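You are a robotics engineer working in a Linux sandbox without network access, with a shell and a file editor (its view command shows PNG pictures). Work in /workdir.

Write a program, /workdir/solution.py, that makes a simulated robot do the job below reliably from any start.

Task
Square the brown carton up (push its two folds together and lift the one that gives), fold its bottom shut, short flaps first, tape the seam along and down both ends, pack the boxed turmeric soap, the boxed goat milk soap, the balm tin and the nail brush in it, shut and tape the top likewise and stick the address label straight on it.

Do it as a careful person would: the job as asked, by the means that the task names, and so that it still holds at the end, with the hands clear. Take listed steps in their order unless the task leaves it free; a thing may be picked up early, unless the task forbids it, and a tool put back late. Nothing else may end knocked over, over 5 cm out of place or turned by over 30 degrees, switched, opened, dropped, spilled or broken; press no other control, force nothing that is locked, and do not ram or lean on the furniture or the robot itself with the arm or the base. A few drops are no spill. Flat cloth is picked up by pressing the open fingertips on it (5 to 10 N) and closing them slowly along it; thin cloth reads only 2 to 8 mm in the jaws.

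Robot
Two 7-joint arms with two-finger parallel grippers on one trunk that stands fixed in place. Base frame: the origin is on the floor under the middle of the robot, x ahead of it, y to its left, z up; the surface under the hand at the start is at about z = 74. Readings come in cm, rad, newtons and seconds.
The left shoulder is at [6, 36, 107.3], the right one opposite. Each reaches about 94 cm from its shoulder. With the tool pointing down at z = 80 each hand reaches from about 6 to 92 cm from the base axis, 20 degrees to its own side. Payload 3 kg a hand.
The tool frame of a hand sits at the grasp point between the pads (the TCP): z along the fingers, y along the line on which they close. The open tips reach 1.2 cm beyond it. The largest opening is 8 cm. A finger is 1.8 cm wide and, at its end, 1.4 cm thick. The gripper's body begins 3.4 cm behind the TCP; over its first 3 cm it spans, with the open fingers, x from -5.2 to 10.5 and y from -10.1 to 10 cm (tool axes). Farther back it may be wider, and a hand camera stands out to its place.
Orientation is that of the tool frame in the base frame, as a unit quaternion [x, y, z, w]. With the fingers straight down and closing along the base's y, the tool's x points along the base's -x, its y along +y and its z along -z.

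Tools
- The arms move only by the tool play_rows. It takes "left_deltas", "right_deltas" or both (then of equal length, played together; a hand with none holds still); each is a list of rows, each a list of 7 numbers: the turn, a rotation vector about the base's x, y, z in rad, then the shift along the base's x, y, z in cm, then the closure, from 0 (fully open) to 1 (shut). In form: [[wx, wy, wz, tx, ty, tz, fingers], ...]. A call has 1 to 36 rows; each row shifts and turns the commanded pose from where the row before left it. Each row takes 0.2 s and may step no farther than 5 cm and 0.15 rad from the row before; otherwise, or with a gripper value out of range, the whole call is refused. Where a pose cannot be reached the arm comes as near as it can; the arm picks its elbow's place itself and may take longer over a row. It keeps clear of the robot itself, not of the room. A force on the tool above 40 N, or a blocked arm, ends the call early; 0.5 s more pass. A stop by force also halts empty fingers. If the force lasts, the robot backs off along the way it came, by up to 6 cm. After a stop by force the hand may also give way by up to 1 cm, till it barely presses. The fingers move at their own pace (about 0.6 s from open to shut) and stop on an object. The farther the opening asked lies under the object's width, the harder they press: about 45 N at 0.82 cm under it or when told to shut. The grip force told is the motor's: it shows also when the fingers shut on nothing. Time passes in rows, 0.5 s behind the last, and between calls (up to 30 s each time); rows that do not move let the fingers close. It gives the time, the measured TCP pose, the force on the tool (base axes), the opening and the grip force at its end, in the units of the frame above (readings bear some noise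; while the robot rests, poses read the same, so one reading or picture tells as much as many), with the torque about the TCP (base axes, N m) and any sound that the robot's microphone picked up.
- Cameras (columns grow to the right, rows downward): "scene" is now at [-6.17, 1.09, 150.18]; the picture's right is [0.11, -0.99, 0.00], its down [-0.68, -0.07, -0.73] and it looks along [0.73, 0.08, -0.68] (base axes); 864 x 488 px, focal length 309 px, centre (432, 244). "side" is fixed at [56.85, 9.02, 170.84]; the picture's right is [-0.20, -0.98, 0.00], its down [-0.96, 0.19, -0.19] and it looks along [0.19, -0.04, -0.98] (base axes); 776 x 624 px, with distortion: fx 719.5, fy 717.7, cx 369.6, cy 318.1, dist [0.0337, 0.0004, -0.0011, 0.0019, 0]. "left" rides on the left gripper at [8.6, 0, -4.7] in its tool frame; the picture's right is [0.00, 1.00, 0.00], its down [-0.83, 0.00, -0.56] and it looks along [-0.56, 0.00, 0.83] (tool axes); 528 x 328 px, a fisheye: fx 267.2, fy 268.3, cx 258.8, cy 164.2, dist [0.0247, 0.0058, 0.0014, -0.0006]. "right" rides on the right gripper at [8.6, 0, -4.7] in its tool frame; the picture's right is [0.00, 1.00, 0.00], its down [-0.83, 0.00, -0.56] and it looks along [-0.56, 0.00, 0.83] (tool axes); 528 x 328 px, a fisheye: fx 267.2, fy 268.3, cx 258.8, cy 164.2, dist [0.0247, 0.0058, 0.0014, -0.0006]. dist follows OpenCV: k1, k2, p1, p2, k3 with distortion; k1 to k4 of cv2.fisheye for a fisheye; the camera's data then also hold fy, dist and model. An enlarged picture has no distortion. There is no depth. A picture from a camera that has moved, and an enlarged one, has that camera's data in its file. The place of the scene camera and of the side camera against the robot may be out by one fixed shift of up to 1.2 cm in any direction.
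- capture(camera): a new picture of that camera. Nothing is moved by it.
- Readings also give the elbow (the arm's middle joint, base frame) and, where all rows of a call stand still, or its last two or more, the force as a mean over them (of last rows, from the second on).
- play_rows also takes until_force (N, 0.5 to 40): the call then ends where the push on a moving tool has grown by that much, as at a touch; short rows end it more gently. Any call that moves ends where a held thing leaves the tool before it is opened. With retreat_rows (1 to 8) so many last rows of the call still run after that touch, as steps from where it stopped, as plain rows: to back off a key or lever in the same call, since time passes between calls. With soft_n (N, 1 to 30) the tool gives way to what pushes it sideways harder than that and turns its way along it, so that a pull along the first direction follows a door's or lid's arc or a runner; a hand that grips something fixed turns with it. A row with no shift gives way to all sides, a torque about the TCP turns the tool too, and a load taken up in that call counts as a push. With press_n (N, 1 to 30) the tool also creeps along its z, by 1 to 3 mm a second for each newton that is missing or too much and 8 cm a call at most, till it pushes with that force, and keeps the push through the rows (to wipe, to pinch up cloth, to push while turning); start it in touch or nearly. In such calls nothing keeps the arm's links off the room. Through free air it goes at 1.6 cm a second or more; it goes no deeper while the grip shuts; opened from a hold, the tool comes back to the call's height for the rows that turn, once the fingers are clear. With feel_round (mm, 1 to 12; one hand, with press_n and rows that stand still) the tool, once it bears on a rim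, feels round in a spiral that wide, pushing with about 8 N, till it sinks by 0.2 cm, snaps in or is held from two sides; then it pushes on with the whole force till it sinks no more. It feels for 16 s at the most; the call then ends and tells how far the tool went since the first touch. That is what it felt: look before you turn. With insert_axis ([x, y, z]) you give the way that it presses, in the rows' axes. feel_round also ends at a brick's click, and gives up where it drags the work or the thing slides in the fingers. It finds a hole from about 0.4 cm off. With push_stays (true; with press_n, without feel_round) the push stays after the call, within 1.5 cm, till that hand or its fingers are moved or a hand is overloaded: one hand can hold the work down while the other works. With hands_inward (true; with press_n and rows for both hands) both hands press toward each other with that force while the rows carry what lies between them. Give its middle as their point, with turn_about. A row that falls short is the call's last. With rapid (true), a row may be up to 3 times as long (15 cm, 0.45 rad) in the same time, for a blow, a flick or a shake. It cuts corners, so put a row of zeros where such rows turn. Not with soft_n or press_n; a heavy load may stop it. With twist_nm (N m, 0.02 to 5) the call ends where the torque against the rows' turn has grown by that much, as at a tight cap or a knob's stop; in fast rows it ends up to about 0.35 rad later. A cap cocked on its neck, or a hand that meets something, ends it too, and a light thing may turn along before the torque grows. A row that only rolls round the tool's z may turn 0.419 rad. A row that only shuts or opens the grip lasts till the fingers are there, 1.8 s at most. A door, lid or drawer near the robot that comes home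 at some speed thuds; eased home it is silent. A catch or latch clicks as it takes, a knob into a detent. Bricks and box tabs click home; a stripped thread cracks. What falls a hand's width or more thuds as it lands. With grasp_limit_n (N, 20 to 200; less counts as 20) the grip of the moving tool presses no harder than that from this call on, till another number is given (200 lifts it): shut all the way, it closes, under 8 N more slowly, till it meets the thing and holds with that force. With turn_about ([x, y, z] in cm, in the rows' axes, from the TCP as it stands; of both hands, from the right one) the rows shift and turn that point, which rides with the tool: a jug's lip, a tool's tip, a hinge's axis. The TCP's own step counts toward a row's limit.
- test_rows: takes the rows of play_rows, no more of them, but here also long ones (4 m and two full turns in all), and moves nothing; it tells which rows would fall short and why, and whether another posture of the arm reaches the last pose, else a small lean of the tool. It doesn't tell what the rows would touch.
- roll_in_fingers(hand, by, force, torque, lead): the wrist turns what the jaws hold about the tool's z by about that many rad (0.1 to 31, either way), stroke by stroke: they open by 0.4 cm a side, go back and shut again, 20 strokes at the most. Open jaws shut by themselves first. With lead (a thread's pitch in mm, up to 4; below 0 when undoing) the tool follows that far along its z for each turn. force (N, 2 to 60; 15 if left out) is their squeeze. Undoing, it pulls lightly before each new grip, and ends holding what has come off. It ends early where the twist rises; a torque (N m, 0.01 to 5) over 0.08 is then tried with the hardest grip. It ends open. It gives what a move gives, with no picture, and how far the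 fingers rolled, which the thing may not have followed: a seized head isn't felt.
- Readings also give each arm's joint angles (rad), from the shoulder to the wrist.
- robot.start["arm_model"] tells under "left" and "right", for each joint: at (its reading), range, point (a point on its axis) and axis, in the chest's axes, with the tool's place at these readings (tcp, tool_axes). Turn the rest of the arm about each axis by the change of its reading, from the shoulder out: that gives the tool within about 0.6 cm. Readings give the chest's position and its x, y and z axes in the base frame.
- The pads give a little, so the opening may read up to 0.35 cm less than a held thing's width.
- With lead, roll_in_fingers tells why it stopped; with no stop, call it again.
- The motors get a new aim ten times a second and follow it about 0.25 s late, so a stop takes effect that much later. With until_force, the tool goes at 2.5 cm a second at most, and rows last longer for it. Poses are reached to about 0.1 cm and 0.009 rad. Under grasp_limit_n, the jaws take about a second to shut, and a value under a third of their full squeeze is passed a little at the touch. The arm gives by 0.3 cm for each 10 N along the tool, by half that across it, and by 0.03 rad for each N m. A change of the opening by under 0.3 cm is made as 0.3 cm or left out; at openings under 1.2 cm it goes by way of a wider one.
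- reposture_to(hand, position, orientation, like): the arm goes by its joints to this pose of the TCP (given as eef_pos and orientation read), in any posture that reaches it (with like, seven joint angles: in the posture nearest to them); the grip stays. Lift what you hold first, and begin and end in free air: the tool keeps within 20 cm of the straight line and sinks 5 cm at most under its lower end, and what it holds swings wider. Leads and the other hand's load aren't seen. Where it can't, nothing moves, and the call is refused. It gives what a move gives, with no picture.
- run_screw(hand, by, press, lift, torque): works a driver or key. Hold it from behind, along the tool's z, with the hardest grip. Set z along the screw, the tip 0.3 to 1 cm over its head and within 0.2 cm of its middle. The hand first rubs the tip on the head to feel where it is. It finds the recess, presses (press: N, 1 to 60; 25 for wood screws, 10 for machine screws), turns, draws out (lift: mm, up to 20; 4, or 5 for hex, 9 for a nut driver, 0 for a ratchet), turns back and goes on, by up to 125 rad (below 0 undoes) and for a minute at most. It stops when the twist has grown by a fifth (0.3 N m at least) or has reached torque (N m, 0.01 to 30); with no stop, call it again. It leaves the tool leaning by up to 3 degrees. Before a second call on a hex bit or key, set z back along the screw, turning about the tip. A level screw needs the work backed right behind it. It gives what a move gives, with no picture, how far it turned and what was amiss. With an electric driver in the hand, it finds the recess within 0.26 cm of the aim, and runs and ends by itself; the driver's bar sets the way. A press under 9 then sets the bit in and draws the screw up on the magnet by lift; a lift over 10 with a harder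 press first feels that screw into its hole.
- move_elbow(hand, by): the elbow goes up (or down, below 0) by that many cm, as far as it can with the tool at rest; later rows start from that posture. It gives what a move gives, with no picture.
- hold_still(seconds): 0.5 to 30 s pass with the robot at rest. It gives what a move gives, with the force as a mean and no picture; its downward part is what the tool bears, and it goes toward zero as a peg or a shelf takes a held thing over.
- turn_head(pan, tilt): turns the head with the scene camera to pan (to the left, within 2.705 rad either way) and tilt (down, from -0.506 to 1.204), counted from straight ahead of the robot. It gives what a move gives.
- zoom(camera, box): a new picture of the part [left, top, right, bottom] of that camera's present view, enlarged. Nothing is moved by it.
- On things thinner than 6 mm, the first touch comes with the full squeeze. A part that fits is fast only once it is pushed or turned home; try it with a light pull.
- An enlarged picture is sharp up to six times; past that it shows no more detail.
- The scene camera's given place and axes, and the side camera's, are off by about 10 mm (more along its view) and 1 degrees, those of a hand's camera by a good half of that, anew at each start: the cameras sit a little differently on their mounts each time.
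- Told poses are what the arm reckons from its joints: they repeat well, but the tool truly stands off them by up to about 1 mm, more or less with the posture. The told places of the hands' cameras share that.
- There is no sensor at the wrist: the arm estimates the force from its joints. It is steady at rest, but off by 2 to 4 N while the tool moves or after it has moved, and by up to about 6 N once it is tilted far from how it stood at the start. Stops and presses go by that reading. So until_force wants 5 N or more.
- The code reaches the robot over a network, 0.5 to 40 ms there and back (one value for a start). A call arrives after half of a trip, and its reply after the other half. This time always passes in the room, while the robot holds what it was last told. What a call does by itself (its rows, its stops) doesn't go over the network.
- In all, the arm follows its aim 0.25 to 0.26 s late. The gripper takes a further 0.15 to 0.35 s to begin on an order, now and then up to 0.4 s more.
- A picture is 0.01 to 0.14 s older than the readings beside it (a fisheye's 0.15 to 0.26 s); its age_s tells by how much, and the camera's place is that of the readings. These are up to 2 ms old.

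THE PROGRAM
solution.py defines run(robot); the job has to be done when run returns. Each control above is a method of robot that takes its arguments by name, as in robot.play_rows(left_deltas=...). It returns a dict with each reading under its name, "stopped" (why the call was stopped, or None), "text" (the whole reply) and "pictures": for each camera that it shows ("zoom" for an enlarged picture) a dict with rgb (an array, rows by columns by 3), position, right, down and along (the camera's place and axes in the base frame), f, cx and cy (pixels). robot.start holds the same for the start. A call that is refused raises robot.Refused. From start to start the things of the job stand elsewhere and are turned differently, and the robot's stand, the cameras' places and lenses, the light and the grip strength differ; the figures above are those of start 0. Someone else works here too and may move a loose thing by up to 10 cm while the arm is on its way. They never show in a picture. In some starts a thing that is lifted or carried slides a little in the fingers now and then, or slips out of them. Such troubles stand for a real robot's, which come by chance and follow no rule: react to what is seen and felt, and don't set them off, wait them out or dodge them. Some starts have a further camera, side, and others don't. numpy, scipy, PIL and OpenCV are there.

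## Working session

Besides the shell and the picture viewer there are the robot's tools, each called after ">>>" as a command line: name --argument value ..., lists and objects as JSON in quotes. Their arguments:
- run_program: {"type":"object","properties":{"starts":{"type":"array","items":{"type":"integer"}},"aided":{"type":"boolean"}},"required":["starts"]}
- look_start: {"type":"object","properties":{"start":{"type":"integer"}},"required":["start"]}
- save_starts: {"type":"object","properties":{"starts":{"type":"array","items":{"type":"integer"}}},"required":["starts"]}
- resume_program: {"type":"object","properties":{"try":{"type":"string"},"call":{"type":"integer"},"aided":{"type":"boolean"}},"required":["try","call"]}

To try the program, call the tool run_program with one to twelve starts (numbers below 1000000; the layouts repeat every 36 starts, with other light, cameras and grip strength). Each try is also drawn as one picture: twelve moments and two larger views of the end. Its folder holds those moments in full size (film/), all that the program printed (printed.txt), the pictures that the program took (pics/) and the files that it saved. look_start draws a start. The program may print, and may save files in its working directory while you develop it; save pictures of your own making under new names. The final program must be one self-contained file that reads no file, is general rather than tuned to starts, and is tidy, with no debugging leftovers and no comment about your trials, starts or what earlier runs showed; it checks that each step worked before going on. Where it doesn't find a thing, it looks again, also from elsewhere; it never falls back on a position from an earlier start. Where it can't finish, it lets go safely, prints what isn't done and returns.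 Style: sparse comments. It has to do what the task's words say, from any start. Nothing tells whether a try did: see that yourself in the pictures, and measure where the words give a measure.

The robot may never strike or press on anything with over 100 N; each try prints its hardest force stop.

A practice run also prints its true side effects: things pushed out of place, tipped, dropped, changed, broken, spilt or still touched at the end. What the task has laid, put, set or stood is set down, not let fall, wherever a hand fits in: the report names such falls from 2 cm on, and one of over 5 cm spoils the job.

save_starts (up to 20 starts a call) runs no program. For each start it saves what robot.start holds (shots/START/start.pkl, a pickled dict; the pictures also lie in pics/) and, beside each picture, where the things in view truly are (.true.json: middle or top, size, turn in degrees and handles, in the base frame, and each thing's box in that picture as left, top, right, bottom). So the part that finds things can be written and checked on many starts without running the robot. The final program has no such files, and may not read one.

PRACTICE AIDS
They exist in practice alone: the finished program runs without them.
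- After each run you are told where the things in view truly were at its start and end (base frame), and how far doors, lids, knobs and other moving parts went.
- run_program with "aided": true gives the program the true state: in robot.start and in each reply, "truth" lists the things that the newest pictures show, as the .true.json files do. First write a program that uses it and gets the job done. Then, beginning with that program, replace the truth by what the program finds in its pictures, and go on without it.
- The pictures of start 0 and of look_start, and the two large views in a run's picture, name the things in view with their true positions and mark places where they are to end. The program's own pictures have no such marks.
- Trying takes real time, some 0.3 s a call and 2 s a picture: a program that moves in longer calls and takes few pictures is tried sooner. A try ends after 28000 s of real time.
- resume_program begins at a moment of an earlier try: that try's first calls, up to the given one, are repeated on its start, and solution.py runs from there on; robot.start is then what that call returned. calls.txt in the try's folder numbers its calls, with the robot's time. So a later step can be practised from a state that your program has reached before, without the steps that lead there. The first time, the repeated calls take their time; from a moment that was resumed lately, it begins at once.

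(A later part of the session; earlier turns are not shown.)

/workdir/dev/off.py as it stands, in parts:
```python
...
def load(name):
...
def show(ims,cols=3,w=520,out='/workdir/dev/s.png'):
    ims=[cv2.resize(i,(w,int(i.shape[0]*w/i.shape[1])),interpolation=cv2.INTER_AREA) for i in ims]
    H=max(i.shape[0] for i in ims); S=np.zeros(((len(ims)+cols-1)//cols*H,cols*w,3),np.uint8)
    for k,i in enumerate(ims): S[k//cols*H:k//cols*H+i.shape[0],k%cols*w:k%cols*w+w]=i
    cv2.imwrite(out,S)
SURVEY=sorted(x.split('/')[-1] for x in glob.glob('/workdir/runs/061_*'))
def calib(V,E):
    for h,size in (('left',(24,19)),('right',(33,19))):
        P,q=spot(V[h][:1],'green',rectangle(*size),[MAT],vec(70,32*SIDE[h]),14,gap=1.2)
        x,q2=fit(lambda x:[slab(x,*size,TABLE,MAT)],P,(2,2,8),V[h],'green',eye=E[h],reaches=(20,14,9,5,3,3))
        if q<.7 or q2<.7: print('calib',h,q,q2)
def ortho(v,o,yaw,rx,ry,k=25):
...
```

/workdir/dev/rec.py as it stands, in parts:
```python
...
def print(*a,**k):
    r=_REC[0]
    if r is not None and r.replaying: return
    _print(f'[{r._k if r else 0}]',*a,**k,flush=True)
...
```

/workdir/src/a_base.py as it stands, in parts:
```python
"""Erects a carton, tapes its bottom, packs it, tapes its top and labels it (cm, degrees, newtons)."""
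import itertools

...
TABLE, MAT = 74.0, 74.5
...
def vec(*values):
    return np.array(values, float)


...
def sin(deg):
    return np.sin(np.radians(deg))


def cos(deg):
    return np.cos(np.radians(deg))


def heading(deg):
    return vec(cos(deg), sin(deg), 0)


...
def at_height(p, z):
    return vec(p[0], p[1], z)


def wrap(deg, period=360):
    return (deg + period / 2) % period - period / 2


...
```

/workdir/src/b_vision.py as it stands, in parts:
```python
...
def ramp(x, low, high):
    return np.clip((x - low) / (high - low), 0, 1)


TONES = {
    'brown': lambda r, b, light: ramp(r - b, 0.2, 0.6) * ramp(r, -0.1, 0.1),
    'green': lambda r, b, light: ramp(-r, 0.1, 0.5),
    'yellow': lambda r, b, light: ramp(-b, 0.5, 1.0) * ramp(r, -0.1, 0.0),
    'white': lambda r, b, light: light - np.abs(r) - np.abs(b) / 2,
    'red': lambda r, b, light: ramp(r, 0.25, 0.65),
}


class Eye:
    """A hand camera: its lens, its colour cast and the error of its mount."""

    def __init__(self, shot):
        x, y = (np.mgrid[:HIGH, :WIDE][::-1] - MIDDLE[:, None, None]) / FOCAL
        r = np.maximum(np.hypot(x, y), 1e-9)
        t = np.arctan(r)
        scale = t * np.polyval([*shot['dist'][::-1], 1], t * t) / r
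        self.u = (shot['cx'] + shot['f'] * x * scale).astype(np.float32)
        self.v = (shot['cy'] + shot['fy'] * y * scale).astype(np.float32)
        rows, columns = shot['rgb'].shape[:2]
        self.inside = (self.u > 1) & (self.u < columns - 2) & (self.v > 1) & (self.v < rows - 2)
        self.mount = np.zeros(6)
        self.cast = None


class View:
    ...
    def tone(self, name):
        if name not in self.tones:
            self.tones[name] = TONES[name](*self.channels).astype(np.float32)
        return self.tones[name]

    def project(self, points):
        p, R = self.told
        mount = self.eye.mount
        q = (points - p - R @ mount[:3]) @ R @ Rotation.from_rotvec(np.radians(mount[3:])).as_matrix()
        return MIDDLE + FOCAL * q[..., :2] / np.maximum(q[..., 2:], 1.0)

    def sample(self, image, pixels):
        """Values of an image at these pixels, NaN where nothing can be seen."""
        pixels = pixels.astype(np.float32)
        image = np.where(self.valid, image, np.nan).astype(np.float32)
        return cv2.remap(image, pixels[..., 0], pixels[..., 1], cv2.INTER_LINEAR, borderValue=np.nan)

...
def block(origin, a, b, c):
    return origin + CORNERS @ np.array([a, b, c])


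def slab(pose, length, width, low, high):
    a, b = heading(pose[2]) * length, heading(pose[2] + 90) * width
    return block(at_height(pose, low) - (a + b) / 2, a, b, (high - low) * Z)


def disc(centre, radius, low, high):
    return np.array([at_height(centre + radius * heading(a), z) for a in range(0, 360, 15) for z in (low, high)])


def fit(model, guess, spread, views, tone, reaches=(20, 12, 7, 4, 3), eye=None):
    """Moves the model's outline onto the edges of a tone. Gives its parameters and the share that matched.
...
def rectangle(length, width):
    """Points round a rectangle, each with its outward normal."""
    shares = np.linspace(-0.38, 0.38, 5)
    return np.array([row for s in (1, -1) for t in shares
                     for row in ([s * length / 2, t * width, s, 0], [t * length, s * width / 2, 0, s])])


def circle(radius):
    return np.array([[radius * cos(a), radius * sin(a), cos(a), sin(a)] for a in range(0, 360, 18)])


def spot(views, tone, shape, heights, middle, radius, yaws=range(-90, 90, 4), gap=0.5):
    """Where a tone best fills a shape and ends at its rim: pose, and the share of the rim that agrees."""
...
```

View /workdir/dev/s.png

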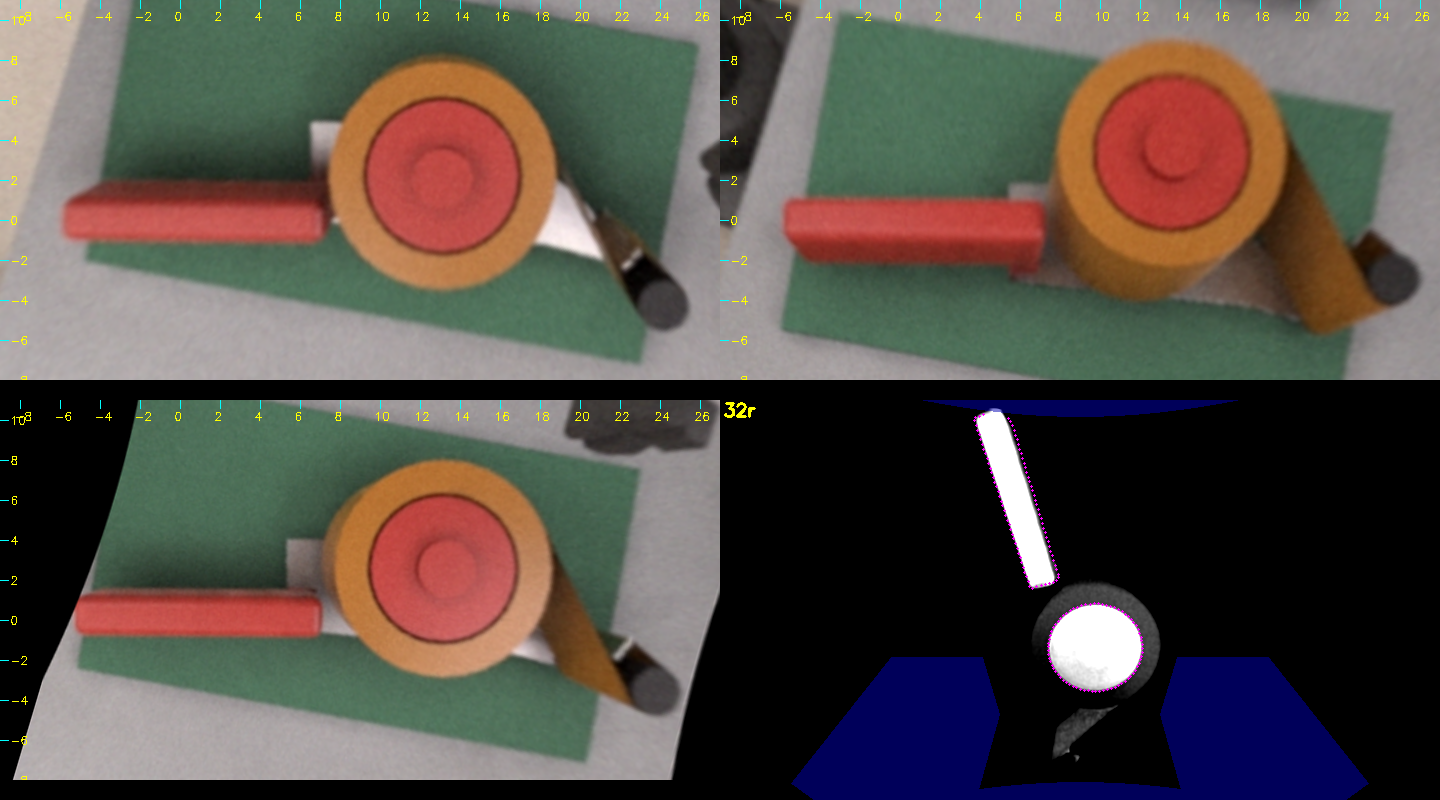

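```bash
cd /workdir; cat > src/d_models.py <<'EOF'


# ---------------------------------------------------------------- the things

LONG, SHORT, TALL, FLAP, CARD = 22.0, 15.0, 9.6, 7.5, 0.35
MATS = {'left': (24, 19), 'right': (33, 19)}
FEEDER = 81.5


def carton_solids(middle, a, b, c, angle, *ends):
    """Walls round the axis c, the long ones along a. Each end gives its flaps' inward angles (+a, -a, +b, -b)."""
    d = b * sin(angle) - a * cos(angle)
    n = a * sin(angle) + b * cos(angle)
    walls = [(s * LONG / 2 * a, SHORT * d, s * n, TALL / 2 - CARD) for s in (1, -1)]
    walls += [(s * SHORT / 2 * d, LONG * a, s * b, TALL / 2) for s in (1, -1)]
    solids = []
    for i, (centre, along, out, hinge) in enumerate(walls):
        solids.append(block(middle + centre - along / 2 - hinge * c, along, CARD * out, 2 * hinge * c))
        for s, flaps in zip((1, -1), ends):
            reach, face = s * c * cos(flaps[i]) - out * sin(flaps[i]), out * cos(flaps[i]) + s * c * sin(flaps[i])
            solids.append(block(middle + centre - 0.49 * along + s * hinge * c, 0.98 * along, FLAP * reach, CARD * face))
    return solids


def lying_solids(x):
    """From the middle of the lowest wall, the heading of the sleeve's axis and the opening angle."""
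    c, a = heading(x[2]), heading(x[2] + 90)
    middle = at_height(x, TABLE + CARD) + SHORT / 2 * (Z * sin(x[3]) - a * cos(x[3]))
    return carton_solids(middle, a, Z, c, x[3], [0] * 4, [0] * 4)


def standing_solids(x, height):
    """From the middle, the heading of the long walls, the corner angle and the upper flaps' angles."""
    lower = [0 if height > TABLE + TALL else 90] * 4
    return carton_solids(at_height(x, height), heading(x[2]), heading(x[2] + 90), Z, x[3], x[4:8], lower)


def gun_solids(x):
    """The red parts, from the grip point on the handle."""
    p, a, b = at_height(x, 0), heading(x[2]), heading(x[2] + 90)
    return [slab([*(p - 3.4 * a)[:2], x[2]], 12.9, 2.16, 76.2, 78.8), disc(p + 9 * a + 2.7 * b, 3.8, 80, 80.06)]


GOODS = {
    'turmeric soap': dict(tone='yellow', size=(8.0, 5.6, 2.6)),
    'goat milk soap': dict(tone='white', size=(8.0, 5.6, 2.6)),
    'balm tin': dict(tone='white', size=(5.4, 5.4, 2.6), lid=2.3),
    'nail brush': dict(tone='brown', size=(9.2, 3.6, 2.9)),
}


def locate_flat(views, middle, radius):
    pose, share = spot(views, 'brown', rectangle(24.4, 37), [TABLE + 0.6], middle, radius, range(-60, 61, 4), 1.2)
    guess = [*(pose[:2] + 7.5 * heading(pose[2] + 90)[:2]), pose[2], 2]
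    return fit(lying_solids, guess, (2, 2, 6, 3), views, 'brown')


def locate_gun(views, middle, radius):
    core, share = spot(views, 'red', circle(3.8), [80], middle, radius, [0])
    guesses = [[*(core[:2] - 9 * heading(a)[:2] - 2.7 * heading(a + 90)[:2]), a] for a in range(-90, 91, 6)]
    filled = [np.nansum([view.sample(view.tone('red'), view.project(gun_solids(x)[0] * 0.8 + 0.2 * gun_solids(x)[0].mean(0))[None])
                         for view in views]) for x in guesses]
    return fit(gun_solids, guesses[np.argmax(filled)], (1, 1, 6), views, 'red', (12, 7, 4, 3))


def locate_good(name, views, middle, radius):
    """Place and heading of one of the goods, and the height of its top."""
    good = GOODS[name]
    length, width, height = good['size']
    if 'lid' in good:
        shape, yaws = circle(good['lid']), [0]
        model = lambda x: [disc(at_height(x, 0), good['lid'], x[3] - 0.02, x[3])]
    else:
        shape, yaws = rectangle(length, width), range(0, 180, 6)
        model = lambda x: [slab(x, length, width, x[3] - height * (good['tone'] != 'white'), x[3])]
    pose, share = spot(views, good['tone'], shape, [MAT + height], middle, radius, yaws, 0.4)
    x, matched = fit(model, [*pose, MAT + height], (0.6, 0.6, 6, 0.3), views, good['tone'], (8, 5, 3, 3))
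    return x, min(share, matched + 0.15)


def locate_label(views, middle, radius):
    pose, share = spot(views, 'white', rectangle(11.4, 7.6), [FEEDER], middle, radius, range(-72, 73, 4))
    x, matched = fit(lambda x: [slab(x, 11.4, 7.6, x[3] - 0.02, x[3])], [*pose, FEEDER], (1, 1, 5, 0.1), views, 'white', (8, 5, 3, 3))
    return x, min(share, matched + 0.15)


def table_edge(views):
    """The front edge's x straight ahead: the line on the table's plane where all views see a step."""
    xs, ys = np.arange(44, 62, 0.2), np.arange(-45, 45, 1.0)
    best = -1, None
    for slope in np.arange(-0.12, 0.121, 0.01):
        places = np.stack(np.broadcast_arrays(xs[:, None] + slope * ys, ys, TABLE), -1)
        steps = []
        for view in views:
            pixels = view.project(places)
            light = view.sample(view.channels[2], pixels)
            plain = view.sample(view.tone('green') + view.tone('brown') + view.tone('red'), pixels) < 0.2
            steps.append(np.where(plain[3:] & plain[:-3], np.minimum(np.abs(light[3:] - light[:-3]), 0.15), np.nan))
        score = np.nansum(steps, (0, 2)) / (np.isfinite(steps).sum((0, 2)) + 20)
        best = max(best, (score.max(), xs[np.argmax(score)] + 0.3, slope))
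    return best
EOF
cat > dev/t.py <<'EOF'
exec(open('/workdir/dev/off.py').read())
ims=[]
NM={'turmeric soap':'boxed turmeric soap','goat milk soap':'boxed goat milk soap','balm tin':'balm tin','nail brush':'nail brush'}
for name in SURVEY:
    V,E,T=load(name); calib(V,E); t0=time.process_time(); L,R=V['left'],V['right']
    t=T['brown carton inside']; yaw=t['yaw']+90; C=vec(*t['top'])+4.15*heading(yaw)
    x,q=locate_flat([L[6],R[6]],vec(68,-5),20); print(name[4:],'flat',x[:2]-C[:2],'%.1f %.1f %.2f'%(x[2]-yaw,x[3],q),end=' | ')
    t=T['red tape gun']; g=vec(*t['handles'][0])+4*heading(t['yaw']); x,q=locate_gun(R[7:8],vec(76,-36),20); print('gun',x[:2]-g[:2],'%.1f %.2f'%(x[2]-t['yaw'],q),end=' | ')
    t=T['address label']; x,q=locate_label(L[7:8],vec(86,23),14); print('label',x[:2]-t['centre'][:2],'%.1f %.2f %.2f'%(wrap(x[2]-t['yaw']-90),x[3],q),end=' | ')
    print('edge',np.array(table_edge(L[:7]+R[:7])))
    for k in (1,5):
      for n in GOODS:
        t=T[NM[n]]; x,q=locate_good(n,L[k:k+1],vec(68,29),20); print('  ',n[:4],x[:2]-t['centre'][:2],'%.1f %.2f %.2f'%(wrap(x[2]-t['yaw'],180),x[3],q),end='')
      print('  %.1fs'%(time.process_time()-t0))
EOF
python3 dev/t.py
```

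```text
start0 flat [ 0.16 -0.01] -0.4 3.0 0.91 | gun [ 0.12 -0.07] -0.2 0.88 | label [ 0.02 -0.01] 0.4 81.56 1.02 | edge [ 0.14 53.3  -0.  ]
   turm [0.06 0.05] 0.4 77.03 1.02   goat [ 0.12 -0.02] -0.2 77.14 1.02   balm [ 0.06 -0.02] -86.0 77.20 1.03   nail [-10.31 -11.43] 8.4 77.36 0.58  0.8s
   turm [0.11 0.  ] 0.4 77.11 1.02   goat [ 0.09 -0.01] 0.1 77.17 1.03   balm [0.09 0.23] -86.0 77.16 0.59   nail [0.2 0. ] -1.0 77.44 0.61  1.1s
start13 flat [ 0.17 -0.11] -0.5 2.6 0.84 | gun [-0.14  0.08] 0.5 0.94 | label [-0.02 -0.12] -0.4 81.56 1.02 | edge [ 0.13 53.1  -0.  ]
   turm [ 0.08 -0.16] -0.1 77.12 0.94   goat [ 0.08 -0.2 ] -0.3 77.15 1.02   balm [ 0.07 -0.2 ] 89.0 77.21 1.03   nail [-0.36 -1.35] -2.1 77.40 0.55  0.8s
   turm [ 0.09 -0.19] -0.0 77.12 1.02   goat [ 0.09 -0.18] -0.1 77.18 1.03   balm [ 0.07 -0.17] 89.0 77.28 0.98   nail [-0.74 -0.08] -1.2 77.37 0.46  1.1s
start17 flat [0.02 0.  ] 0.2 3.4 0.99 | gun [0.   0.02] -0.2 1.00 | label [-0.16  0.11] 0.2 81.55 1.02 | edge [ 0.11 53.1  -0.  ]
   turm [-0.08  0.06] 0.2 77.06 1.02   goat [-0.06 -0.01] -0.5 77.13 1.02   balm [-0.1   0.03] -85.0 77.23 1.03   nail [-0.47 -1.34] -3.2 77.37 0.44  0.8s
   turm [-0.03  0.04] -0.1 77.10 1.02   goat [-0.06  0.02] -0.3 77.16 1.03   balm [-0.09  0.06] -85.0 77.28 1.03   nail [-12.28  -9.78] 8.9 77.34 0.59  1.1s
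start21 flat [0.06 0.01] -0.3 3.5 0.94 | gun [0.12 0.  ] -0.4 0.93 | label [-0.04  0.08] 0.3 81.55 1.02 | edge [ 0.11 53.1  -0.  ]
   turm [-0.06  0.06] 0.3 77.13 1.01   goat [-0.07 -0.02] 0.2 77.14 1.02   balm [-0.02  0.  ] 85.0 77.23 1.02   nail [-0.34 -1.41] -1.8 77.41 0.35  0.8s
   turm [-0.08  0.04] 0.5 77.11 1.01   goat [-0.09  0.01] 0.3 77.17 1.03   balm [-0.05  0.06] 85.0 77.21 0.67   nail [0.07 0.09] -0.6 77.45 0.58  1.1s
start26 flat [ 0.05 -0.14] -0.7 2.9 0.91 | gun [-0.04  0.01] -0.3 0.97 | label [-0.08 -0.08] 0.0 81.55 1.02 | edge [ 0.11 53.1  -0.  ]
   turm [-0.16 -0.05] 0.3 77.08 0.97   goat [-0.08 -0.12] 0.3 77.17 1.01   balm [-0.09 -0.11] -82.0 77.22 1.03   nail [-0.27 -0.89] -0.5 77.41 0.24  0.8s
   turm [-0.13 -0.08] 0.3 77.13 1.02   goat [-0.11 -0.11] 0.2 77.21 1.03   balm [-0.12 -0.08] -82.0 77.29 1.03   nail [-0.87  0.15] -2.4 77.41 0.43  1.1s
start3 flat [-0.    0.04] -0.3 3.1 0.97 | gun [0.07 0.05] 0.1 0.96 | label [-0.02  0.07] 0.6 81.57 1.02 | edge [ 0.1 52.9 -0. ]
   turm [-0.04  0.05] -0.1 77.12 1.02   goat [-0.04  0.09] -0.7 77.15 1.02   balm [0.   0.11] 87.0 77.25 1.03   nail [ 0.01 -1.11] 2.4 77.42 0.47  0.8s
   turm [-0.03  0.03] -0.1 77.08 1.02   goat [-0.04  0.13] -0.3 77.16 1.03   balm [-0.01  0.14] 87.0 77.23 1.03   nail [-10.77 -11.3 ] 8.9 77.34 0.59  1.1s
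start30 flat [-0.01 -0.17] -0.7 3.2 0.88 | gun [-0.06 -0.02] -0.4 0.96 | label [-0.13 -0.12] 0.2 81.56 1.02 | edge [ 0.13 53.1  -0.  ]
   turm [-0.06 -0.08] 0.2 77.14 0.99   goat [-0.04 -0.17] -0.0 77.15 1.02   balm [-0.07 -0.18] 85.0 77.23 1.02   nail [ -8.37 -13.05] 8.7 77.35 0.59  0.8s
   turm [-0.06 -0.09] 0.2 77.14 1.02   goat [-0.04 -0.12] 0.1 77.20 1.03   balm [ 0.24 -0.3 ] 85.0 77.22 0.65   nail [ 0.06 -0.68] -0.4 77.48 0.45  1.1s
start8 flat [0.19 0.05] 0.0 2.9 0.96 | gun [-0.01  0.01] -0.1 0.99 | label [0.02 0.07] -0.0 81.55 1.02 | edge [ 0.12 53.3  -0.  ]
   turm [ 0.03 -0.02] 0.2 77.08 0.94   goat [ -1.58 -11.92] -4.9 77.21 1.01   balm [ 0.09 -0.  ] -82.0 77.22 1.02   nail [-0.3  -0.67] -2.5 77.44 0.53  0.8s
   turm [ 0.07 -0.05] 0.3 77.17 0.92   goat [0.1  0.02] 0.1 77.23 1.03   balm [0.1  0.04] -82.0 77.28 1.02   nail [-0.77  0.24] -1.2 77.39 0.44  1.1s
```

```bash
cd /workdir; cat > dev/t2.py <<'EOF'
exec(open('/workdir/dev/off.py').read())
ims=[]
for name in SURVEY:
    V,E,T=load(name); calib(V,E); L=V['left']; v=L[5]; print(name[4:].ljust(8),end='')
    for key,off,z in (('nail brush',(0,0),77.4),('boxed goat milk soap',(0,2),77.1),('boxed turmeric soap',(0,2.5),77.1),('goods mat',(0,0),74.5),('goods mat',(-14,0),74),('brown carton',(0,0),75)):
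        t=T[key]; c=at_height(t['centre'],z)+off[0]*heading(t['yaw'])+off[1]*heading(t['yaw']+90)
        P=c+np.linspace(-2,2,40)[:,None]*heading(t['yaw'])*(1 if off[0]==0 else .2)
        w=v if 'carton' not in key else L[6]
        print(np.array([np.nanmedian(w.sample(ch,w.project(P)[None])) for ch in w.channels]),end='')
    print()
    t=T['nail brush']
    for k in (1,9): ims.append(ortho(L[k],at_height(t['centre'],77.4),t['yaw'],(-7,7),(-4,4),25))
show(ims,4,350)
EOF
python3 dev/t2.py
```

```text
start0  [ 0.08 -0.23  4.46][ 0.01 -0.02  5.28][ 0.19 -0.94  5.12][-0.37 -0.17  4.45][-0.04  0.04  4.67][ 0.21 -0.29  4.76]
start13 [ 0.11 -0.22  5.06][-0.04  0.    5.57][ 0.16 -1.14  5.36][-0.36 -0.21  4.81][-0.    0.01  5.17][ 0.22 -0.31  4.96]
start17 [ 0.1  -0.24  4.36][ 0.   -0.01  5.22][ 0.18 -0.97  5.04][-0.39 -0.16  4.37][-0.03  0.05  4.64][ 0.2  -0.27  4.69]
start21 [ 0.08 -0.22  4.65][-0.   -0.    5.45][ 0.17 -0.88  5.28][-0.39 -0.16  4.65][-0.04  0.05  4.93][ 0.18 -0.27  4.92]
start26 [ 0.13 -0.28  4.57][ 0.03 -0.03  5.4 ][ 0.19 -1.02  5.21][-0.35 -0.19  4.45][0.   0.02 4.77][ 0.21 -0.26  4.64]
start3  [ 0.08 -0.22  4.74][-0.02 -0.    5.54][ 0.17 -0.98  5.34][-0.4  -0.16  4.7 ][-0.04  0.05  4.99][ 0.19 -0.28  4.84]
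start30 [ 0.08 -0.22  4.4 ][-0.  -0.   5.2][ 0.18 -0.94  5.01][-0.4  -0.17  4.34][-0.05  0.06  4.57][ 0.21 -0.3   4.73]
start8  [ 0.11 -0.26  4.93][-0.05  0.02  5.54][ 0.1  -0.8   5.38][-0.35 -0.22  4.82][0.01 0.   5.12][ 0.21 -0.31  4.9 ]
```

View /workdir/dev/s.png

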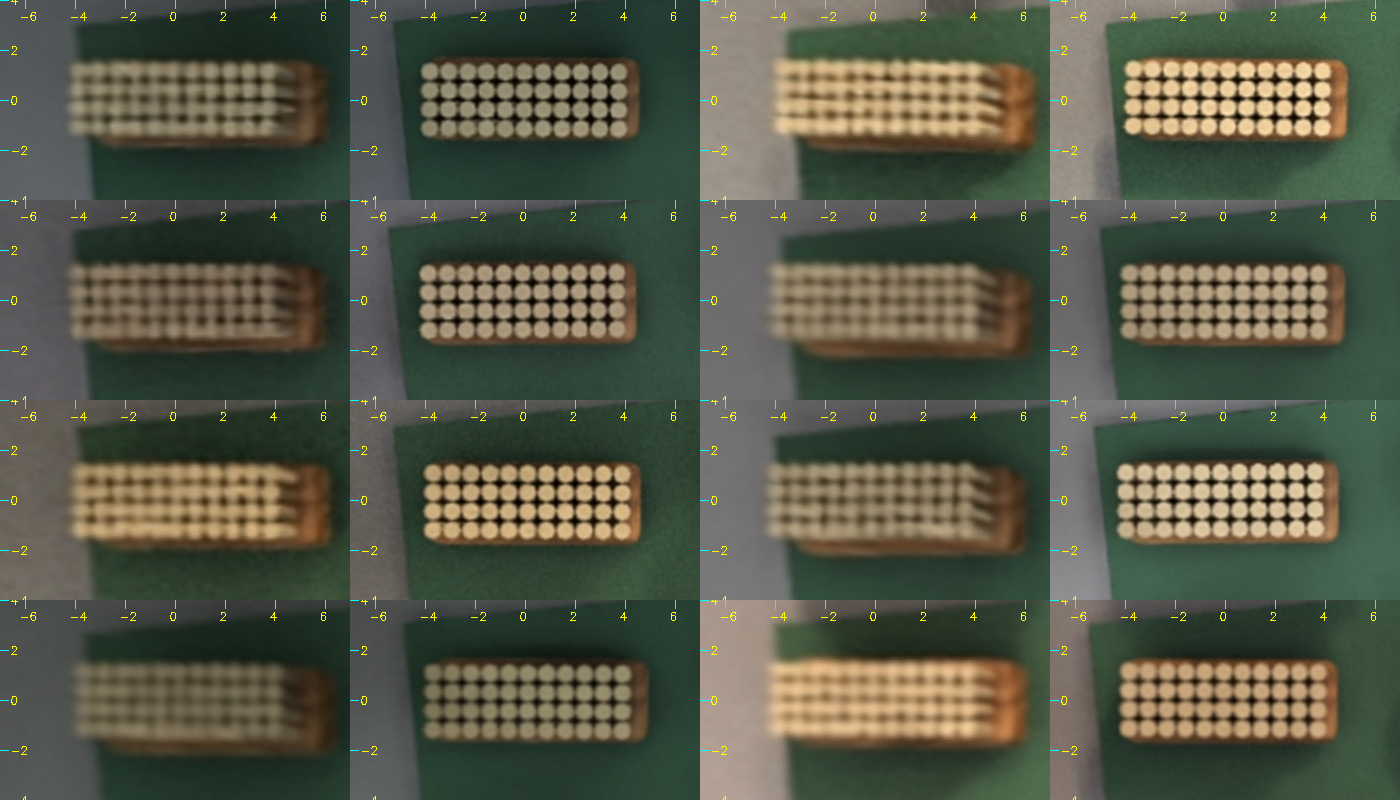

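```bash
cd /workdir; python3 - <<'EOF'
s=open('src/b_vision.py').read()
i,j=s.index("TONES = {"),s.index("class Eye")
s=s[:i]+'''TONES = {
    'brown': lambda r, b, light: ramp(r - b, 0.15, 0.5) * ramp(r, -0.1, 0.1),
    'cream': lambda r, b, light: ramp(r - b, 0.0, 0.35) * ramp(r, -0.15, 0.0) * ramp(b + 2 * r, -0.4, -0.2),
    'green': lambda r, b, light: ramp(-r, 0.1, 0.4),
    'red': lambda r, b, light: ramp(r, 0.3, 0.65),
    'yellow': lambda r, b, light: ramp(-b - r, 0.2, 0.6) * ramp(r, -0.1, 0.0),
    'white': lambda r, b, light: light - 2 * np.maximum(np.abs(r) - 0.12, 0) - 2 * np.maximum(np.abs(b) - 0.15, 0),
}


'''+s[j:]
open('src/b_vision.py','w').write(s)
s=open('src/d_models.py').read()
i,j=s.index("GOODS = {"),s.index("def locate_flat")
s=s[:i]+'''Good = collections.namedtuple('Good', 'tone width height shape solids')
GOODS = {
    'turmeric soap': Good('yellow', 5.6, 2.6, rectangle(8, 5.6), lambda x: [slab(x, 8, 5.6, x[3], x[3] + 2.6)]),
    'goat milk soap': Good('white', 5.6, 2.6, rectangle(8, 5.6), lambda x: [slab(x, 8, 5.6, x[3] + 2.5, x[3] + 2.6)]),
    'balm tin': Good('white', 5.4, 2.6, circle(2.3), lambda x: [disc(at_height(x, 0), 2.33, x[3] + 2.6, x[3] + 2.62)]),
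    'nail brush': Good('cream', 3.6, 2.9, rectangle(9, 3.4),
                       lambda x: [slab(x, 9.1, 3.5, x[3], x[3] + 1.3), slab(x, 8.4, 3.1, x[3] + 1.3, x[3] + 2.9)]),
}


'''+s[j:]
i,j=s.index("def locate_good"),s.index("def locate_label")
s=s[:i]+'''def locate_good(name, views, middle, radius):
    """Place and heading of one of the goods, and the height that it stands on."""
    good = GOODS[name]
    heights = [MAT + good.height] + [MAT + 0.5] * (good.tone != 'white')
    pose, share = spot(views, good.tone, good.shape, heights, middle, radius, range(0, 180, 6))
    x, matched = fit(good.solids, [*pose, MAT], (0.6, 0.6, 6, 0.3), views, good.tone, (8, 5, 3, 3))
    return x, min(share, matched + 0.15)


'''+s[j:]
i=s.index("def table_edge")
s=s[:i]+'''def table_edge(views):
    """The front edge's x: the line in the table's plane where all views see a step in brightness."""
    xs = np.arange(44, 62, 0.2)
    places = np.stack(np.broadcast_arrays(xs[:, None], np.arange(-40, 40.0), TABLE), -1)
    steps = []
    for view in views:
        pixels = view.project(places)
        light = view.sample(view.channels[2], pixels)
        plain = view.sample(view.tone('green') + view.tone('brown'), pixels) < 0.3
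        steps.append(np.where(plain[3:] & plain[:-3], np.minimum(np.abs(light[3:] - light[:-3]), 0.3), np.nan))
    return xs[np.argmax(np.nansum(steps, (0, 2)) / (np.isfinite(steps).sum((0, 2)) + 20))] + 0.3
'''
open('src/d_models.py','w').write(s)
s=open('src/a_base.py').read().replace("import itertools","import collections\nimport itertools"); open('src/a_base.py','w').write(s)
EOF
sed -i 's/for k in (1,5):/for k in (1,3,5):/; s/%(wrap(x\[2\]-t\[.yaw.\],180),x\[3\],q)/%(wrap(x[2]-t["yaw"],180)*(n[0]!="b"),x[3],q)/' dev/t.py; python3 dev/t.py
```

```text
start0 flat [0.12 0.01] -0.3 3.1 0.91 | gun [ 0.12 -0.07] -0.1 0.86 | label [ 0.02 -0.01] 0.4 81.56 1.02 | edge 53.300000000000125
   turm [0.06 0.05] 0.4 74.44 0.61   goat [ 0.12 -0.01] -0.2 74.56 1.02   balm [ 0.07 -0.  ] 0.0 74.53 1.04   nail [-0.01 -0.16] -1.4 74.52 0.87  0.4s
   turm [0.07 0.05] 0.6 74.54 0.66   goat [0.09 0.  ] -0.0 74.54 1.03   balm [-0.15  0.18] -0.0 74.53 0.82   nail [-0.    0.12] 1.4 74.44 1.02  0.6s
   turm [0.11 0.  ] 0.3 74.51 0.67   goat [ 0.09 -0.01] 0.1 74.57 1.03   balm [0.27 0.1 ] -0.0 74.61 0.61   nail [ 0.08 -0.02] 0.2 74.40 1.00  0.9s
start13 flat [ 0.17 -0.11] -0.5 2.6 0.84 | gun [-0.13  0.08] 0.5 0.93 | label [-0.02 -0.12] -0.4 81.56 1.02 | edge 53.10000000000012
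   turm [ 0.07 -0.17] 0.1 74.54 0.68   goat [ 0.08 -0.16] -0.4 74.55 1.02   balm [ 0.09 -0.18] -0.0 74.56 1.04   nail [ 0.01 -0.27] -0.9 74.53 0.91  0.4s
   turm [ 0.06 -0.23] 0.3 74.52 0.66   goat [0.11 0.22] -0.6 74.65 0.94   balm [ 0.04 -0.15] 0.0 74.55 1.04   nail [ 0.08 -0.16] -0.2 74.40 1.02  0.6s
   turm [ 0.09 -0.18] 0.1 74.53 0.75   goat [ 0.09 -0.18] -0.1 74.58 1.03   balm [ 0.09 -0.16] -0.0 74.70 1.04   nail [ 0.14 -0.24] -1.1 74.37 1.02  0.8s
start17 flat [0.02 0.01] 0.2 3.4 0.99 | gun [0.   0.02] -0.2 1.00 | label [-0.16  0.11] 0.2 81.55 1.02 | edge 53.10000000000012
   turm [-0.08  0.06] 0.2 74.46 0.61   goat [-0.06  0.01] -0.5 74.54 1.02   balm [-0.11  0.03] -0.0 74.60 1.04   nail [-0.12 -0.08] -0.8 74.52 0.91  0.4s
   turm [-0.04  0.03] 0.1 74.53 0.66   goat [-0.06  0.04] -0.4 74.53 1.03   balm [-0.21  0.15] -0.0 74.53 1.04   nail [-0.01  0.14] 0.2 74.43 1.01  0.6s
   turm [-0.03  0.04] -0.2 74.51 0.74   goat [-0.06  0.02] -0.3 74.56 1.03   balm [-0.07  0.03] -0.0 74.63 1.04   nail [0.04 0.02] -0.9 74.41 1.00  0.8s
start21 flat [0.06 0.01] -0.3 3.5 0.94 | gun [ 0.12 -0.  ] -0.4 0.90 | label [-0.04  0.08] 0.3 81.55 1.02 | edge 53.10000000000012
   turm [-0.06  0.06] 0.3 74.52 0.74   goat [-0.07  0.01] 0.2 74.55 1.02   balm [-0.03  0.  ] 0.0 74.60 1.04   nail [-0.11 -0.06] -0.6 74.50 1.01  0.4s
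   turm [-0.13  0.06] -0.5 74.54 0.66   goat [-0.09  0.03] 0.1 74.54 1.03   balm [-0.02  0.18] 0.0 74.53 0.57   nail [-0.11  0.06] 0.3 74.43 1.02  0.6s
   turm [-0.08  0.04] 0.4 74.51 0.67   goat [-0.09  0.01] 0.3 74.57 1.03   balm [-0.01  0.07] 0.0 74.64 0.73   nail [-0.02 -0.05] -0.3 74.35 1.02  0.8s
start26 flat [ 0.05 -0.14] -0.7 3.0 0.92 | gun [-0.05  0.01] -0.3 0.97 | label [-0.08 -0.08] 0.0 81.55 1.02 | edge 53.10000000000012
   turm [-0.16 -0.06] 0.3 74.50 0.61   goat [-0.08 -0.12] 0.2 74.58 0.92   balm [-0.08 -0.08] -0.0 74.56 1.04   nail [-0.1  -0.08] -1.6 74.50 0.95  0.4s
   turm [-0.15 -0.03] 0.3 74.55 0.71   goat [-0.11  0.41] 0.3 74.56 0.93   balm [-0.24  0.06] -0.0 74.57 1.04   nail [-0.07 -0.04] 0.6 74.41 1.02  0.6s
   turm [-0.13 -0.07] 0.3 74.54 0.68   goat [-0.11 -0.11] 0.2 74.61 1.03   balm [-0.08 -0.12] -0.0 74.61 1.04   nail [ 0.03 -0.15] -1.3 74.47 0.86  0.9s
start3 flat [-0.01  0.04] -0.3 3.1 0.98 | gun [0.07 0.05] 0.1 0.93 | label [-0.02  0.07] 0.6 81.57 1.02 | edge 53.10000000000012
   turm [-0.05  0.05] -0.1 74.51 0.72   goat [-0.06  0.16] -0.1 74.52 1.02   balm [-0.01  0.12] 0.0 74.62 1.04   nail [-0.07  0.21] -1.0 74.48 1.01  0.4s
   turm [-0.09  0.01] -0.8 74.52 0.66   goat [-0.03  0.11] -0.2 74.52 1.03   balm [-0.08  0.25] -0.0 74.54 1.00   nail [-0.02  0.17] 1.2 74.42 1.02  0.7s
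   turm [-0.04  0.03] -0.1 74.49 0.72   goat [-0.04  0.13] -0.2 74.56 1.03   balm [0.03 0.11] -0.0 74.53 1.04   nail [0.09 0.09] -0.9 74.36 1.01  0.9s
start30 flat [ 0.   -0.17] -0.7 3.2 0.89 | gun [-0.06 -0.02] -0.4 0.96 | label [-0.13 -0.12] 0.2 81.56 1.02 | edge 53.10000000000012
   turm [-0.06 -0.09] 0.2 74.55 0.69   goat [-0.05 -0.11] -0.0 74.53 1.02   balm [-0.08 -0.17] -0.0 74.61 1.04   nail [-0.11 -0.33] -0.2 74.55 0.94  0.4s
   turm [-0.12 -0.1 ] -0.4 74.55 0.66   goat [-0.01 -0.09] -0.0 74.59 1.03   balm [-0.17 -0.02] 0.0 74.54 0.92   nail [-0.04 -0.12] 0.1 74.42 1.02  0.7s
   turm [-0.06 -0.08] 0.4 74.54 0.66   goat [-0.04 -0.12] 0.1 74.60 1.03   balm [-0.04 -0.08] -0.0 74.63 0.73   nail [-0.01 -0.22] -0.5 74.39 1.02  0.9s
start8 flat [0.15 0.05] 0.2 3.0 0.97 | gun [-0.01  0.01] -0.1 0.99 | label [0.02 0.07] -0.0 81.55 1.02 | edge 53.10000000000012
   turm [ 0.03 -0.04] 0.2 74.49 0.61   goat [0.13 0.01] 0.2 74.57 0.89   balm [0.09 0.01] -0.0 74.58 1.04   nail [0.07 0.06] -0.0 74.47 0.94  0.4s
   turm [ 0.05 -0.06] 0.3 74.54 0.67   goat [0.11 0.55] 0.1 74.57 0.94   balm [-0.03  0.13] -0.0 74.55 1.03   nail [0.04 0.08] 0.7 74.43 1.02  0.7s
   turm [ 0.08 -0.05] 0.3 74.56 0.70   goat [0.1  0.02] 0.1 74.63 1.03   balm [0.12 0.03] -0.0 74.64 1.04   nail [ 0.1  -0.04] -0.4 74.41 0.97  0.9s
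```

```bash
cd /workdir; python3 - <<'EOF'
s=open('src/d_models.py').read()
s=s.replace("[slab(x, 8, 5.6, x[3] + 2.5, x[3] + 2.6)]","[slab(x, 8, 5.6, x[3], x[3] + 2.6)]").replace("(good.tone != 'white')","(good.tone == 'cream')")
open('src/d_models.py','w').write(s)
EOF
ls runs | tail -22 | tr '\n' ' '; grep -l "corner" runs/*/printed.txt | tr '\n' ' '; f=$(grep -l "corner" runs/*/printed.txt | tail -1); grep -n -A48 "grip handle" $f | cut -c1-150 | sed 's/\[\]$//' | head -60
```

```text
047_start26 048_start26 049_start26 050_start26 051_start26 052_start26 053_start26 054_start26 055_start26 056_start26 057_start26 058_start26 059_start26 060_start26 061_start0 061_start13 061_start17 061_start21 061_start26 061_start3 061_start30 061_start8 runs/037_start26/printed.txt runs/040_start26/printed.txt runs/043_start26/printed.txt runs/044_start26/printed.txt runs/045_start26/printed.txt runs/046_start26/printed.txt runs/047_start26/printed.txt runs/056_start26/printed.txt 75:[146] grip handle [ 4.16 -0.04 -0.25] centre [-5.23  1.73 -0.25] 2.18 39.8 [1.8 1.8 0.8] [-0.03, 0.32, 0.01]
76-[150] there handle [ 4.05 -0.05 -0.24] centre [-5.21  1.69 -0.17] 2.2 40.3 [-3.9  3.8 -2.4] [-0.41, -0.04, -0.63]
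77-[152] by F [-4.43  2.37 -1.6 ] M -0.05 w 2.2 Fl [-2.65  0.18 21.  ] None None [90, 90, 91, 90] [76.9, 108.4] 
78-[153]  th 87.5 kB90 kT90 fB90 fT90 lB91 lT95 rB90 rT97 | in None None | c [68.0, 2.7, 79.0] -16.0 90 Fl [-2.5  0.9 21. ] Fr [-3.6  3.5 -1.6]
79-[155] 13 F [-4.91  3.69 -3.9 ] M 0.08 w 2.2 Fl [-2.56  0.2  21.1 ] None None [90, 90, 91, 90] [76.9, 108.5] 
80-[157] 12.6 F [-4.22  2.02 -2.8 ] M 0.10 w 2.2 Fl [-2.84  0.12 21.3 ] None None [90, 90, 91, 90] [76.9, 108.5] 
81-[159] 12.3 F [-4.55  2.44 -1.4 ] M 0.08 w 2.2 Fl [-2.21  0.09 20.7 ] None None [90, 90, 91, 90] [76.9, 108.4] 
82-[161] 12 F [-3.46  2.65 -3.  ] M -0.01 w 2.2 Fl [-2.68  0.27 21.  ] None None [90, 90, 91, 90] [77.0, 108.5] 
83-[163] 11.7 F [ 0.92  2.97 -3.9 ] M -0.59 w 2.2 Fl [-3.12  0.35 21.2 ] None None [90, 90, 91, 90] [77.1, 108.4] 
84-[165] top F [-0.81  3.93 -2.1 ] M -0.64 w 2.2 Fl [-2.24  0.19 20.8 ] None None [90, 90, 91, 90] [81.1, 112.4] 
85-[166]    >> heard: rip
86-[167] corner F [-5.    2.21  5.7 ] M 0.23 w 2.2 Fl [-1.55 -0.03 20.7 ] None None [90, 90, 91, 90] [83.8, 114.7] 
87-[168]    >> heard: rip
88-[169] 8 F [-4.4   0.82  9.3 ] M 0.03 w 2.2 Fl [-2.71  0.37 21.3 ] None None [90, 90, 91, 90] [83.9, 114.9] 
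89-[170]    >> heard: rip
90-[171] 6 F [-1.61  3.08 10.2 ] M 0.14 w 2.2 Fl [-1.96 -0.04 20.6 ] None None [90, 90, 91, 90] [83.9, 115.0] 
91-[173] lifted F [-1.77  2.92 10.7 ] M 0.21 w 2.2 Fl [-1.1  0.2 -2.9] None None [90, 90, 91, 90] [83.9, 114.9] 
92-[175] side F [-2.98  3.51 11.1 ] M 0.35 w 2.2 Fl [-2.96  2.69  1.5 ] None None [90, 91, 90] [83.9, 114.9] 
93-[176] [-0.15  0.87  0.69  1.62  0.14  0.75 -1.62]
94-[178] pressed F [-2.61  4.04  9.9 ] M 0.32 w 2.2 Fl [-8.09  1.74 20.3 ] None None [90, 90, 90] [83.9, 114.9] 
95-[179]    >> heard: rip, rip
96-[180] 0 F [-2.82  2.94  6.9 ] M -0.02 w 2.2 Fl [-7.63  1.56 20.1 ] None None [90, 90, 90] [83.7, 116.1] 
97-[181]    >> heard: rip, rip
98-[182] -5 F [-5.44  3.02  7.3 ] M -0.23 w 2.2 Fl [-8.49  2.04 21.  ] None None [90, 90, 90] [83.6, 116.7] 
99-[183]    >> heard: rip, rip
100-[184] -10 F [-3.19  3.87  5.6 ] M -0.50 w 2.18 Fl [-7.23  1.26 19.9 ] None None [90, 90, 90] [83.5, 116.3] 
101-[188] corner F [-3.52  5.02 -1.2 ] M 0.20 w 2.2 Fl [-8.02  1.86 20.5 ] None None [90, 90, 90] [81.5, 107.0] 
102-[188] [-0.76  0.65  1.33  2.63  2.33  0.9  -1.3 ]
103-[190] -13.1 F [-4.91  4.42 -2.8 ] M 0.16 w 2.2 Fl [-7.5   1.49 20.  ] None None [90, 90, 90] [81.6, 107.0] 
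104-[192] -12.8 F [-4.59  4.4  -2.6 ] M 0.21 w 2.2 Fl [-7.75  1.63 20.4 ] None None [90, 90, 90] [81.5, 107.1] 
105-[193]    >> heard: rip
106-[194] -12.5 F [-7.54  3.45 -2.1 ] M 0.54 w 2.2 Fl [-6.02  0.67 19.5 ] None None [90, 90, 90] [81.4, 107.1] 
107-[196] -12.3 F [-9.8   4.06 -1.2 ] M 0.67 w 2.2 Fl [-4.53  0.57 18.7 ] None None [90, 90, 90] [81.2, 107.1] 
108-[197]    >> heard: rip
109-[198] -4 F [-9.99  2.55 -1.4 ] M 0.62 w 2.21 Fl [-4.7   0.42 19.1 ] None None [90, 90, 90] [78.2, 104.1] 
110-[199]    >> heard: snap, rip
111-[200] -7 F [-9.25  2.86 -1.  ] M 0.66 w 2.21 Fl [-4.95  0.56 19.4 ] None None [90, 90, 90] [75.2, 101.1] 
112-[204] 40 F [-5.68  3.47 -3.8 ] M 0.14 w 2.21 Fl [-4.88  0.68 19.1 ] None None [90, 90] [75.4, 104.9] 
113-[206] 44 F [-5.32  2.22 -2.1 ] M 0.36 w 2.21 Fl [-4.81  0.81 19.1 ] None None [90, 90] [75.3, 105.8] 
114-[208] 47 F [-5.83  2.18 -2.9 ] M 0.30 w 2.21 Fl [-4.88  0.68 19.3 ] None None [90, 90] [75.4, 106.5] 
115-[210] 50 F [-11.05   2.97  -1.1 ] M 0.70 w 2.21 Fl [-4.22  0.56 18.8 ] None None [90, 90] [75.4, 107.2] 
116-[212] 53 F [-16.99   3.03   2.9 ] M 0.81 w 2.21 Fl [-0.38 -0.11 16.9 ] None None [90, 90] [75.5, 107.7] 
117-[214] away F [-4.03  2.07 -2.2 ] M 0.11 w 2.21 Fl [-1.08 -0.21 17.4 ] None None [90, 90] [76.4, 108.6] 
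118-[215]    >> heard: snap
119-[221] done th 87.5 kB90 kT90 fB90 fT90 lT95 rT97 | in None None | c [68.1, 2.8, 79.0] -16.0 90 Fl [-0.3  0.8 -0.4] Fr [-0.4  1.   0.6]
120-[224]  th 87.5 kB90 kT90 fB90 fT90 lB91 lT95 rT97 | in None None | c [68.1, 2.8, 79.0] -16.0 90 Fl [-0.3  0.8 -0.4] Fr [-0.4  1.   0.6]
121-[231] shut [13.53 32.8  82.5 ] -93.0 0 [81.5, 83.5] [ 0.  -0.8  8.9] 0.2
122-[234] off [ 6.43 31.08 91.8 ] -93.0 51 [87.5, 96.1] [ 0.5 -1.5 -2.5] 0.03
123-[237] over [ 1.57  3.78 92.3 ] -106.0 51 [88.0, 96.6] [-0.8 -1.8 -1.7] 0.03
```

```bash
cd /workdir; cat > dev/t2.py <<'EOF'
exec(open('/workdir/dev/off.py').read())
import json
rows=[]
for s in range(36):
    T={}
    for f in glob.glob(f'/workdir/shots/{s}/**/*.true.json',recursive=True):
        J=json.load(open(f)); J=J if isinstance(J,list) else J.get('things',J.get('truth'))
        for t in J: T[t['name']]=t
    def edge(t,half,sgn,xs):
        yaw=wrap(t['yaw']+90,90); c=t['centre']
        return [c[1]+sgn*half/cos(yaw)+(x-c[0])*np.tan(np.radians(yaw)) for x in xs]
    try:
        g=edge(T['goods mat'],12,-1,(58.5,66,74.4)); m=edge(T['tape mat'],9.5,1,(58.5,66,74.4)); h=T['red tape gun']
    except KeyError as e: print(s,e); continue
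    L=min(min(g[:2])-2.7,g[2]-.7); roll=vec(*h['handles'][0])+13.1*heading(h['yaw'])+2.6*heading(h['yaw']+90)
    rows.append((s,L,max(m)-(L-37),h['handles'][0][1]-(L-37),roll[0]-5.35,roll[1]+5.35-(L-37),T['boxed turmeric soap']['centre'][1]-4-L))
R=np.array(rows); print('start leftfold overlap handle-fold rollx rolly-fold turm-fold'); print(R[np.argsort(-R[:,2])][:10]); print(R.min(0),R.max(0))
EOF
python3 dev/t2.py
```

```text
0 'tape mat'
1 'tape mat'
2 'tape mat'
4 'tape mat'
5 'tape mat'
6 'tape mat'
7 'tape mat'
8 'goods mat'
9 'tape mat'
10 'tape mat'
11 'tape mat'
12 'tape mat'
13 'tape mat'
14 'tape mat'
15 'tape mat'
16 'tape mat'
17 'goods mat'
18 'goods mat'
19 'tape mat'
20 'tape mat'
21 'tape mat'
22 'tape mat'
23 'tape mat'
26 'tape mat'
27 'tape mat'
28 'tape mat'
29 'tape mat'
30 'goods mat'
31 'tape mat'
32 'goods mat'
33 'tape mat'
34 'tape mat'
35 'tape mat'
start leftfold overlap handle-fold rollx rolly-fold turm-fold
[[ 25.    12.6   -0.13 -13.7   71.58  -3.73   5.9 ]
 [ 24.    14.84  -0.44 -15.04  70.73  -7.54   4.96]
 [  3.    13.55  -3.52 -17.25  71.84  -7.73   4.95]]
[  3.    12.6   -3.52 -17.25  70.73  -7.73   4.95] [ 25.    14.84  -0.13 -13.7   71.84  -3.73   5.9 ]
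```

```bash
cd /workdir; python3 - <<'EOF'
s=open('dev/t2.py').read()
s=s.replace("    try:\n","""    try:
        h=T['red tape gun']; T.setdefault('tape mat',dict(centre=vec(*h['centre'])+vec(.6,.6,0),yaw=h['yaw']-10))
        T.setdefault('goods mat',dict(centre=np.mean([T[k]['centre'] for k in ('boxed turmeric soap','boxed goat milk soap','balm tin','nail brush')],0)+vec(.1,.2,0),yaw=T['boxed turmeric soap']['yaw']-2))
""")
open('dev/t2.py','w').write(s)
EOF
python3 dev/t2.py | tr '\n' ' ' | sed 's/\] *\[/]\n[/g'
```

```text
1 'red tape gun' 2 'red tape gun' 4 'red tape gun' 5 'red tape gun' 6 'red tape gun' 7 'red tape gun' 9 'red tape gun' 10 'red tape gun' 11 'red tape gun' 12 'red tape gun' 14 'red tape gun' 15 'red tape gun' 16 'red tape gun' 18 'red tape gun' 19 'red tape gun' 20 'red tape gun' 22 'red tape gun' 26 'red tape gun' 29 'red tape gun' 31 'red tape gun' 32 'red tape gun' 33 'red tape gun' 34 'red tape gun' start leftfold overlap handle-fold rollx rolly-fold turm-fold [[  8.    14.69   0.47 -13.59  72.37  -4.51   5.41]
[ 25.    12.6   -0.13 -13.7   71.58  -3.73   5.9 ]
[ 24.    14.84  -0.44 -15.04  70.73  -7.54   4.96]
[ 17.    15.2   -1.32 -16.1   70.73  -8.61   5.  ]
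[ 27.    15.26  -1.77 -15.26  70.16  -5.51   5.14]
[ 30.    12.81  -2.27 -17.81  72.19  -4.95   5.29]
[ 28.    15.58  -2.66 -17.38  72.1   -9.2    5.62]
[  3.    13.55  -3.52 -17.25  71.84  -7.73   4.95]
[ 35.    14.3   -3.8  -17.2   71.6   -7.01   4.7 ]
[ 13.    12.99  -3.86 -18.99  73.05  -6.51   4.81]]
[  0.    12.6   -7.3  -21.93  70.16 -10.27   4.7 ]
[ 35.    15.58   0.47 -13.59  73.05  -3.73   5.9 ] 
```

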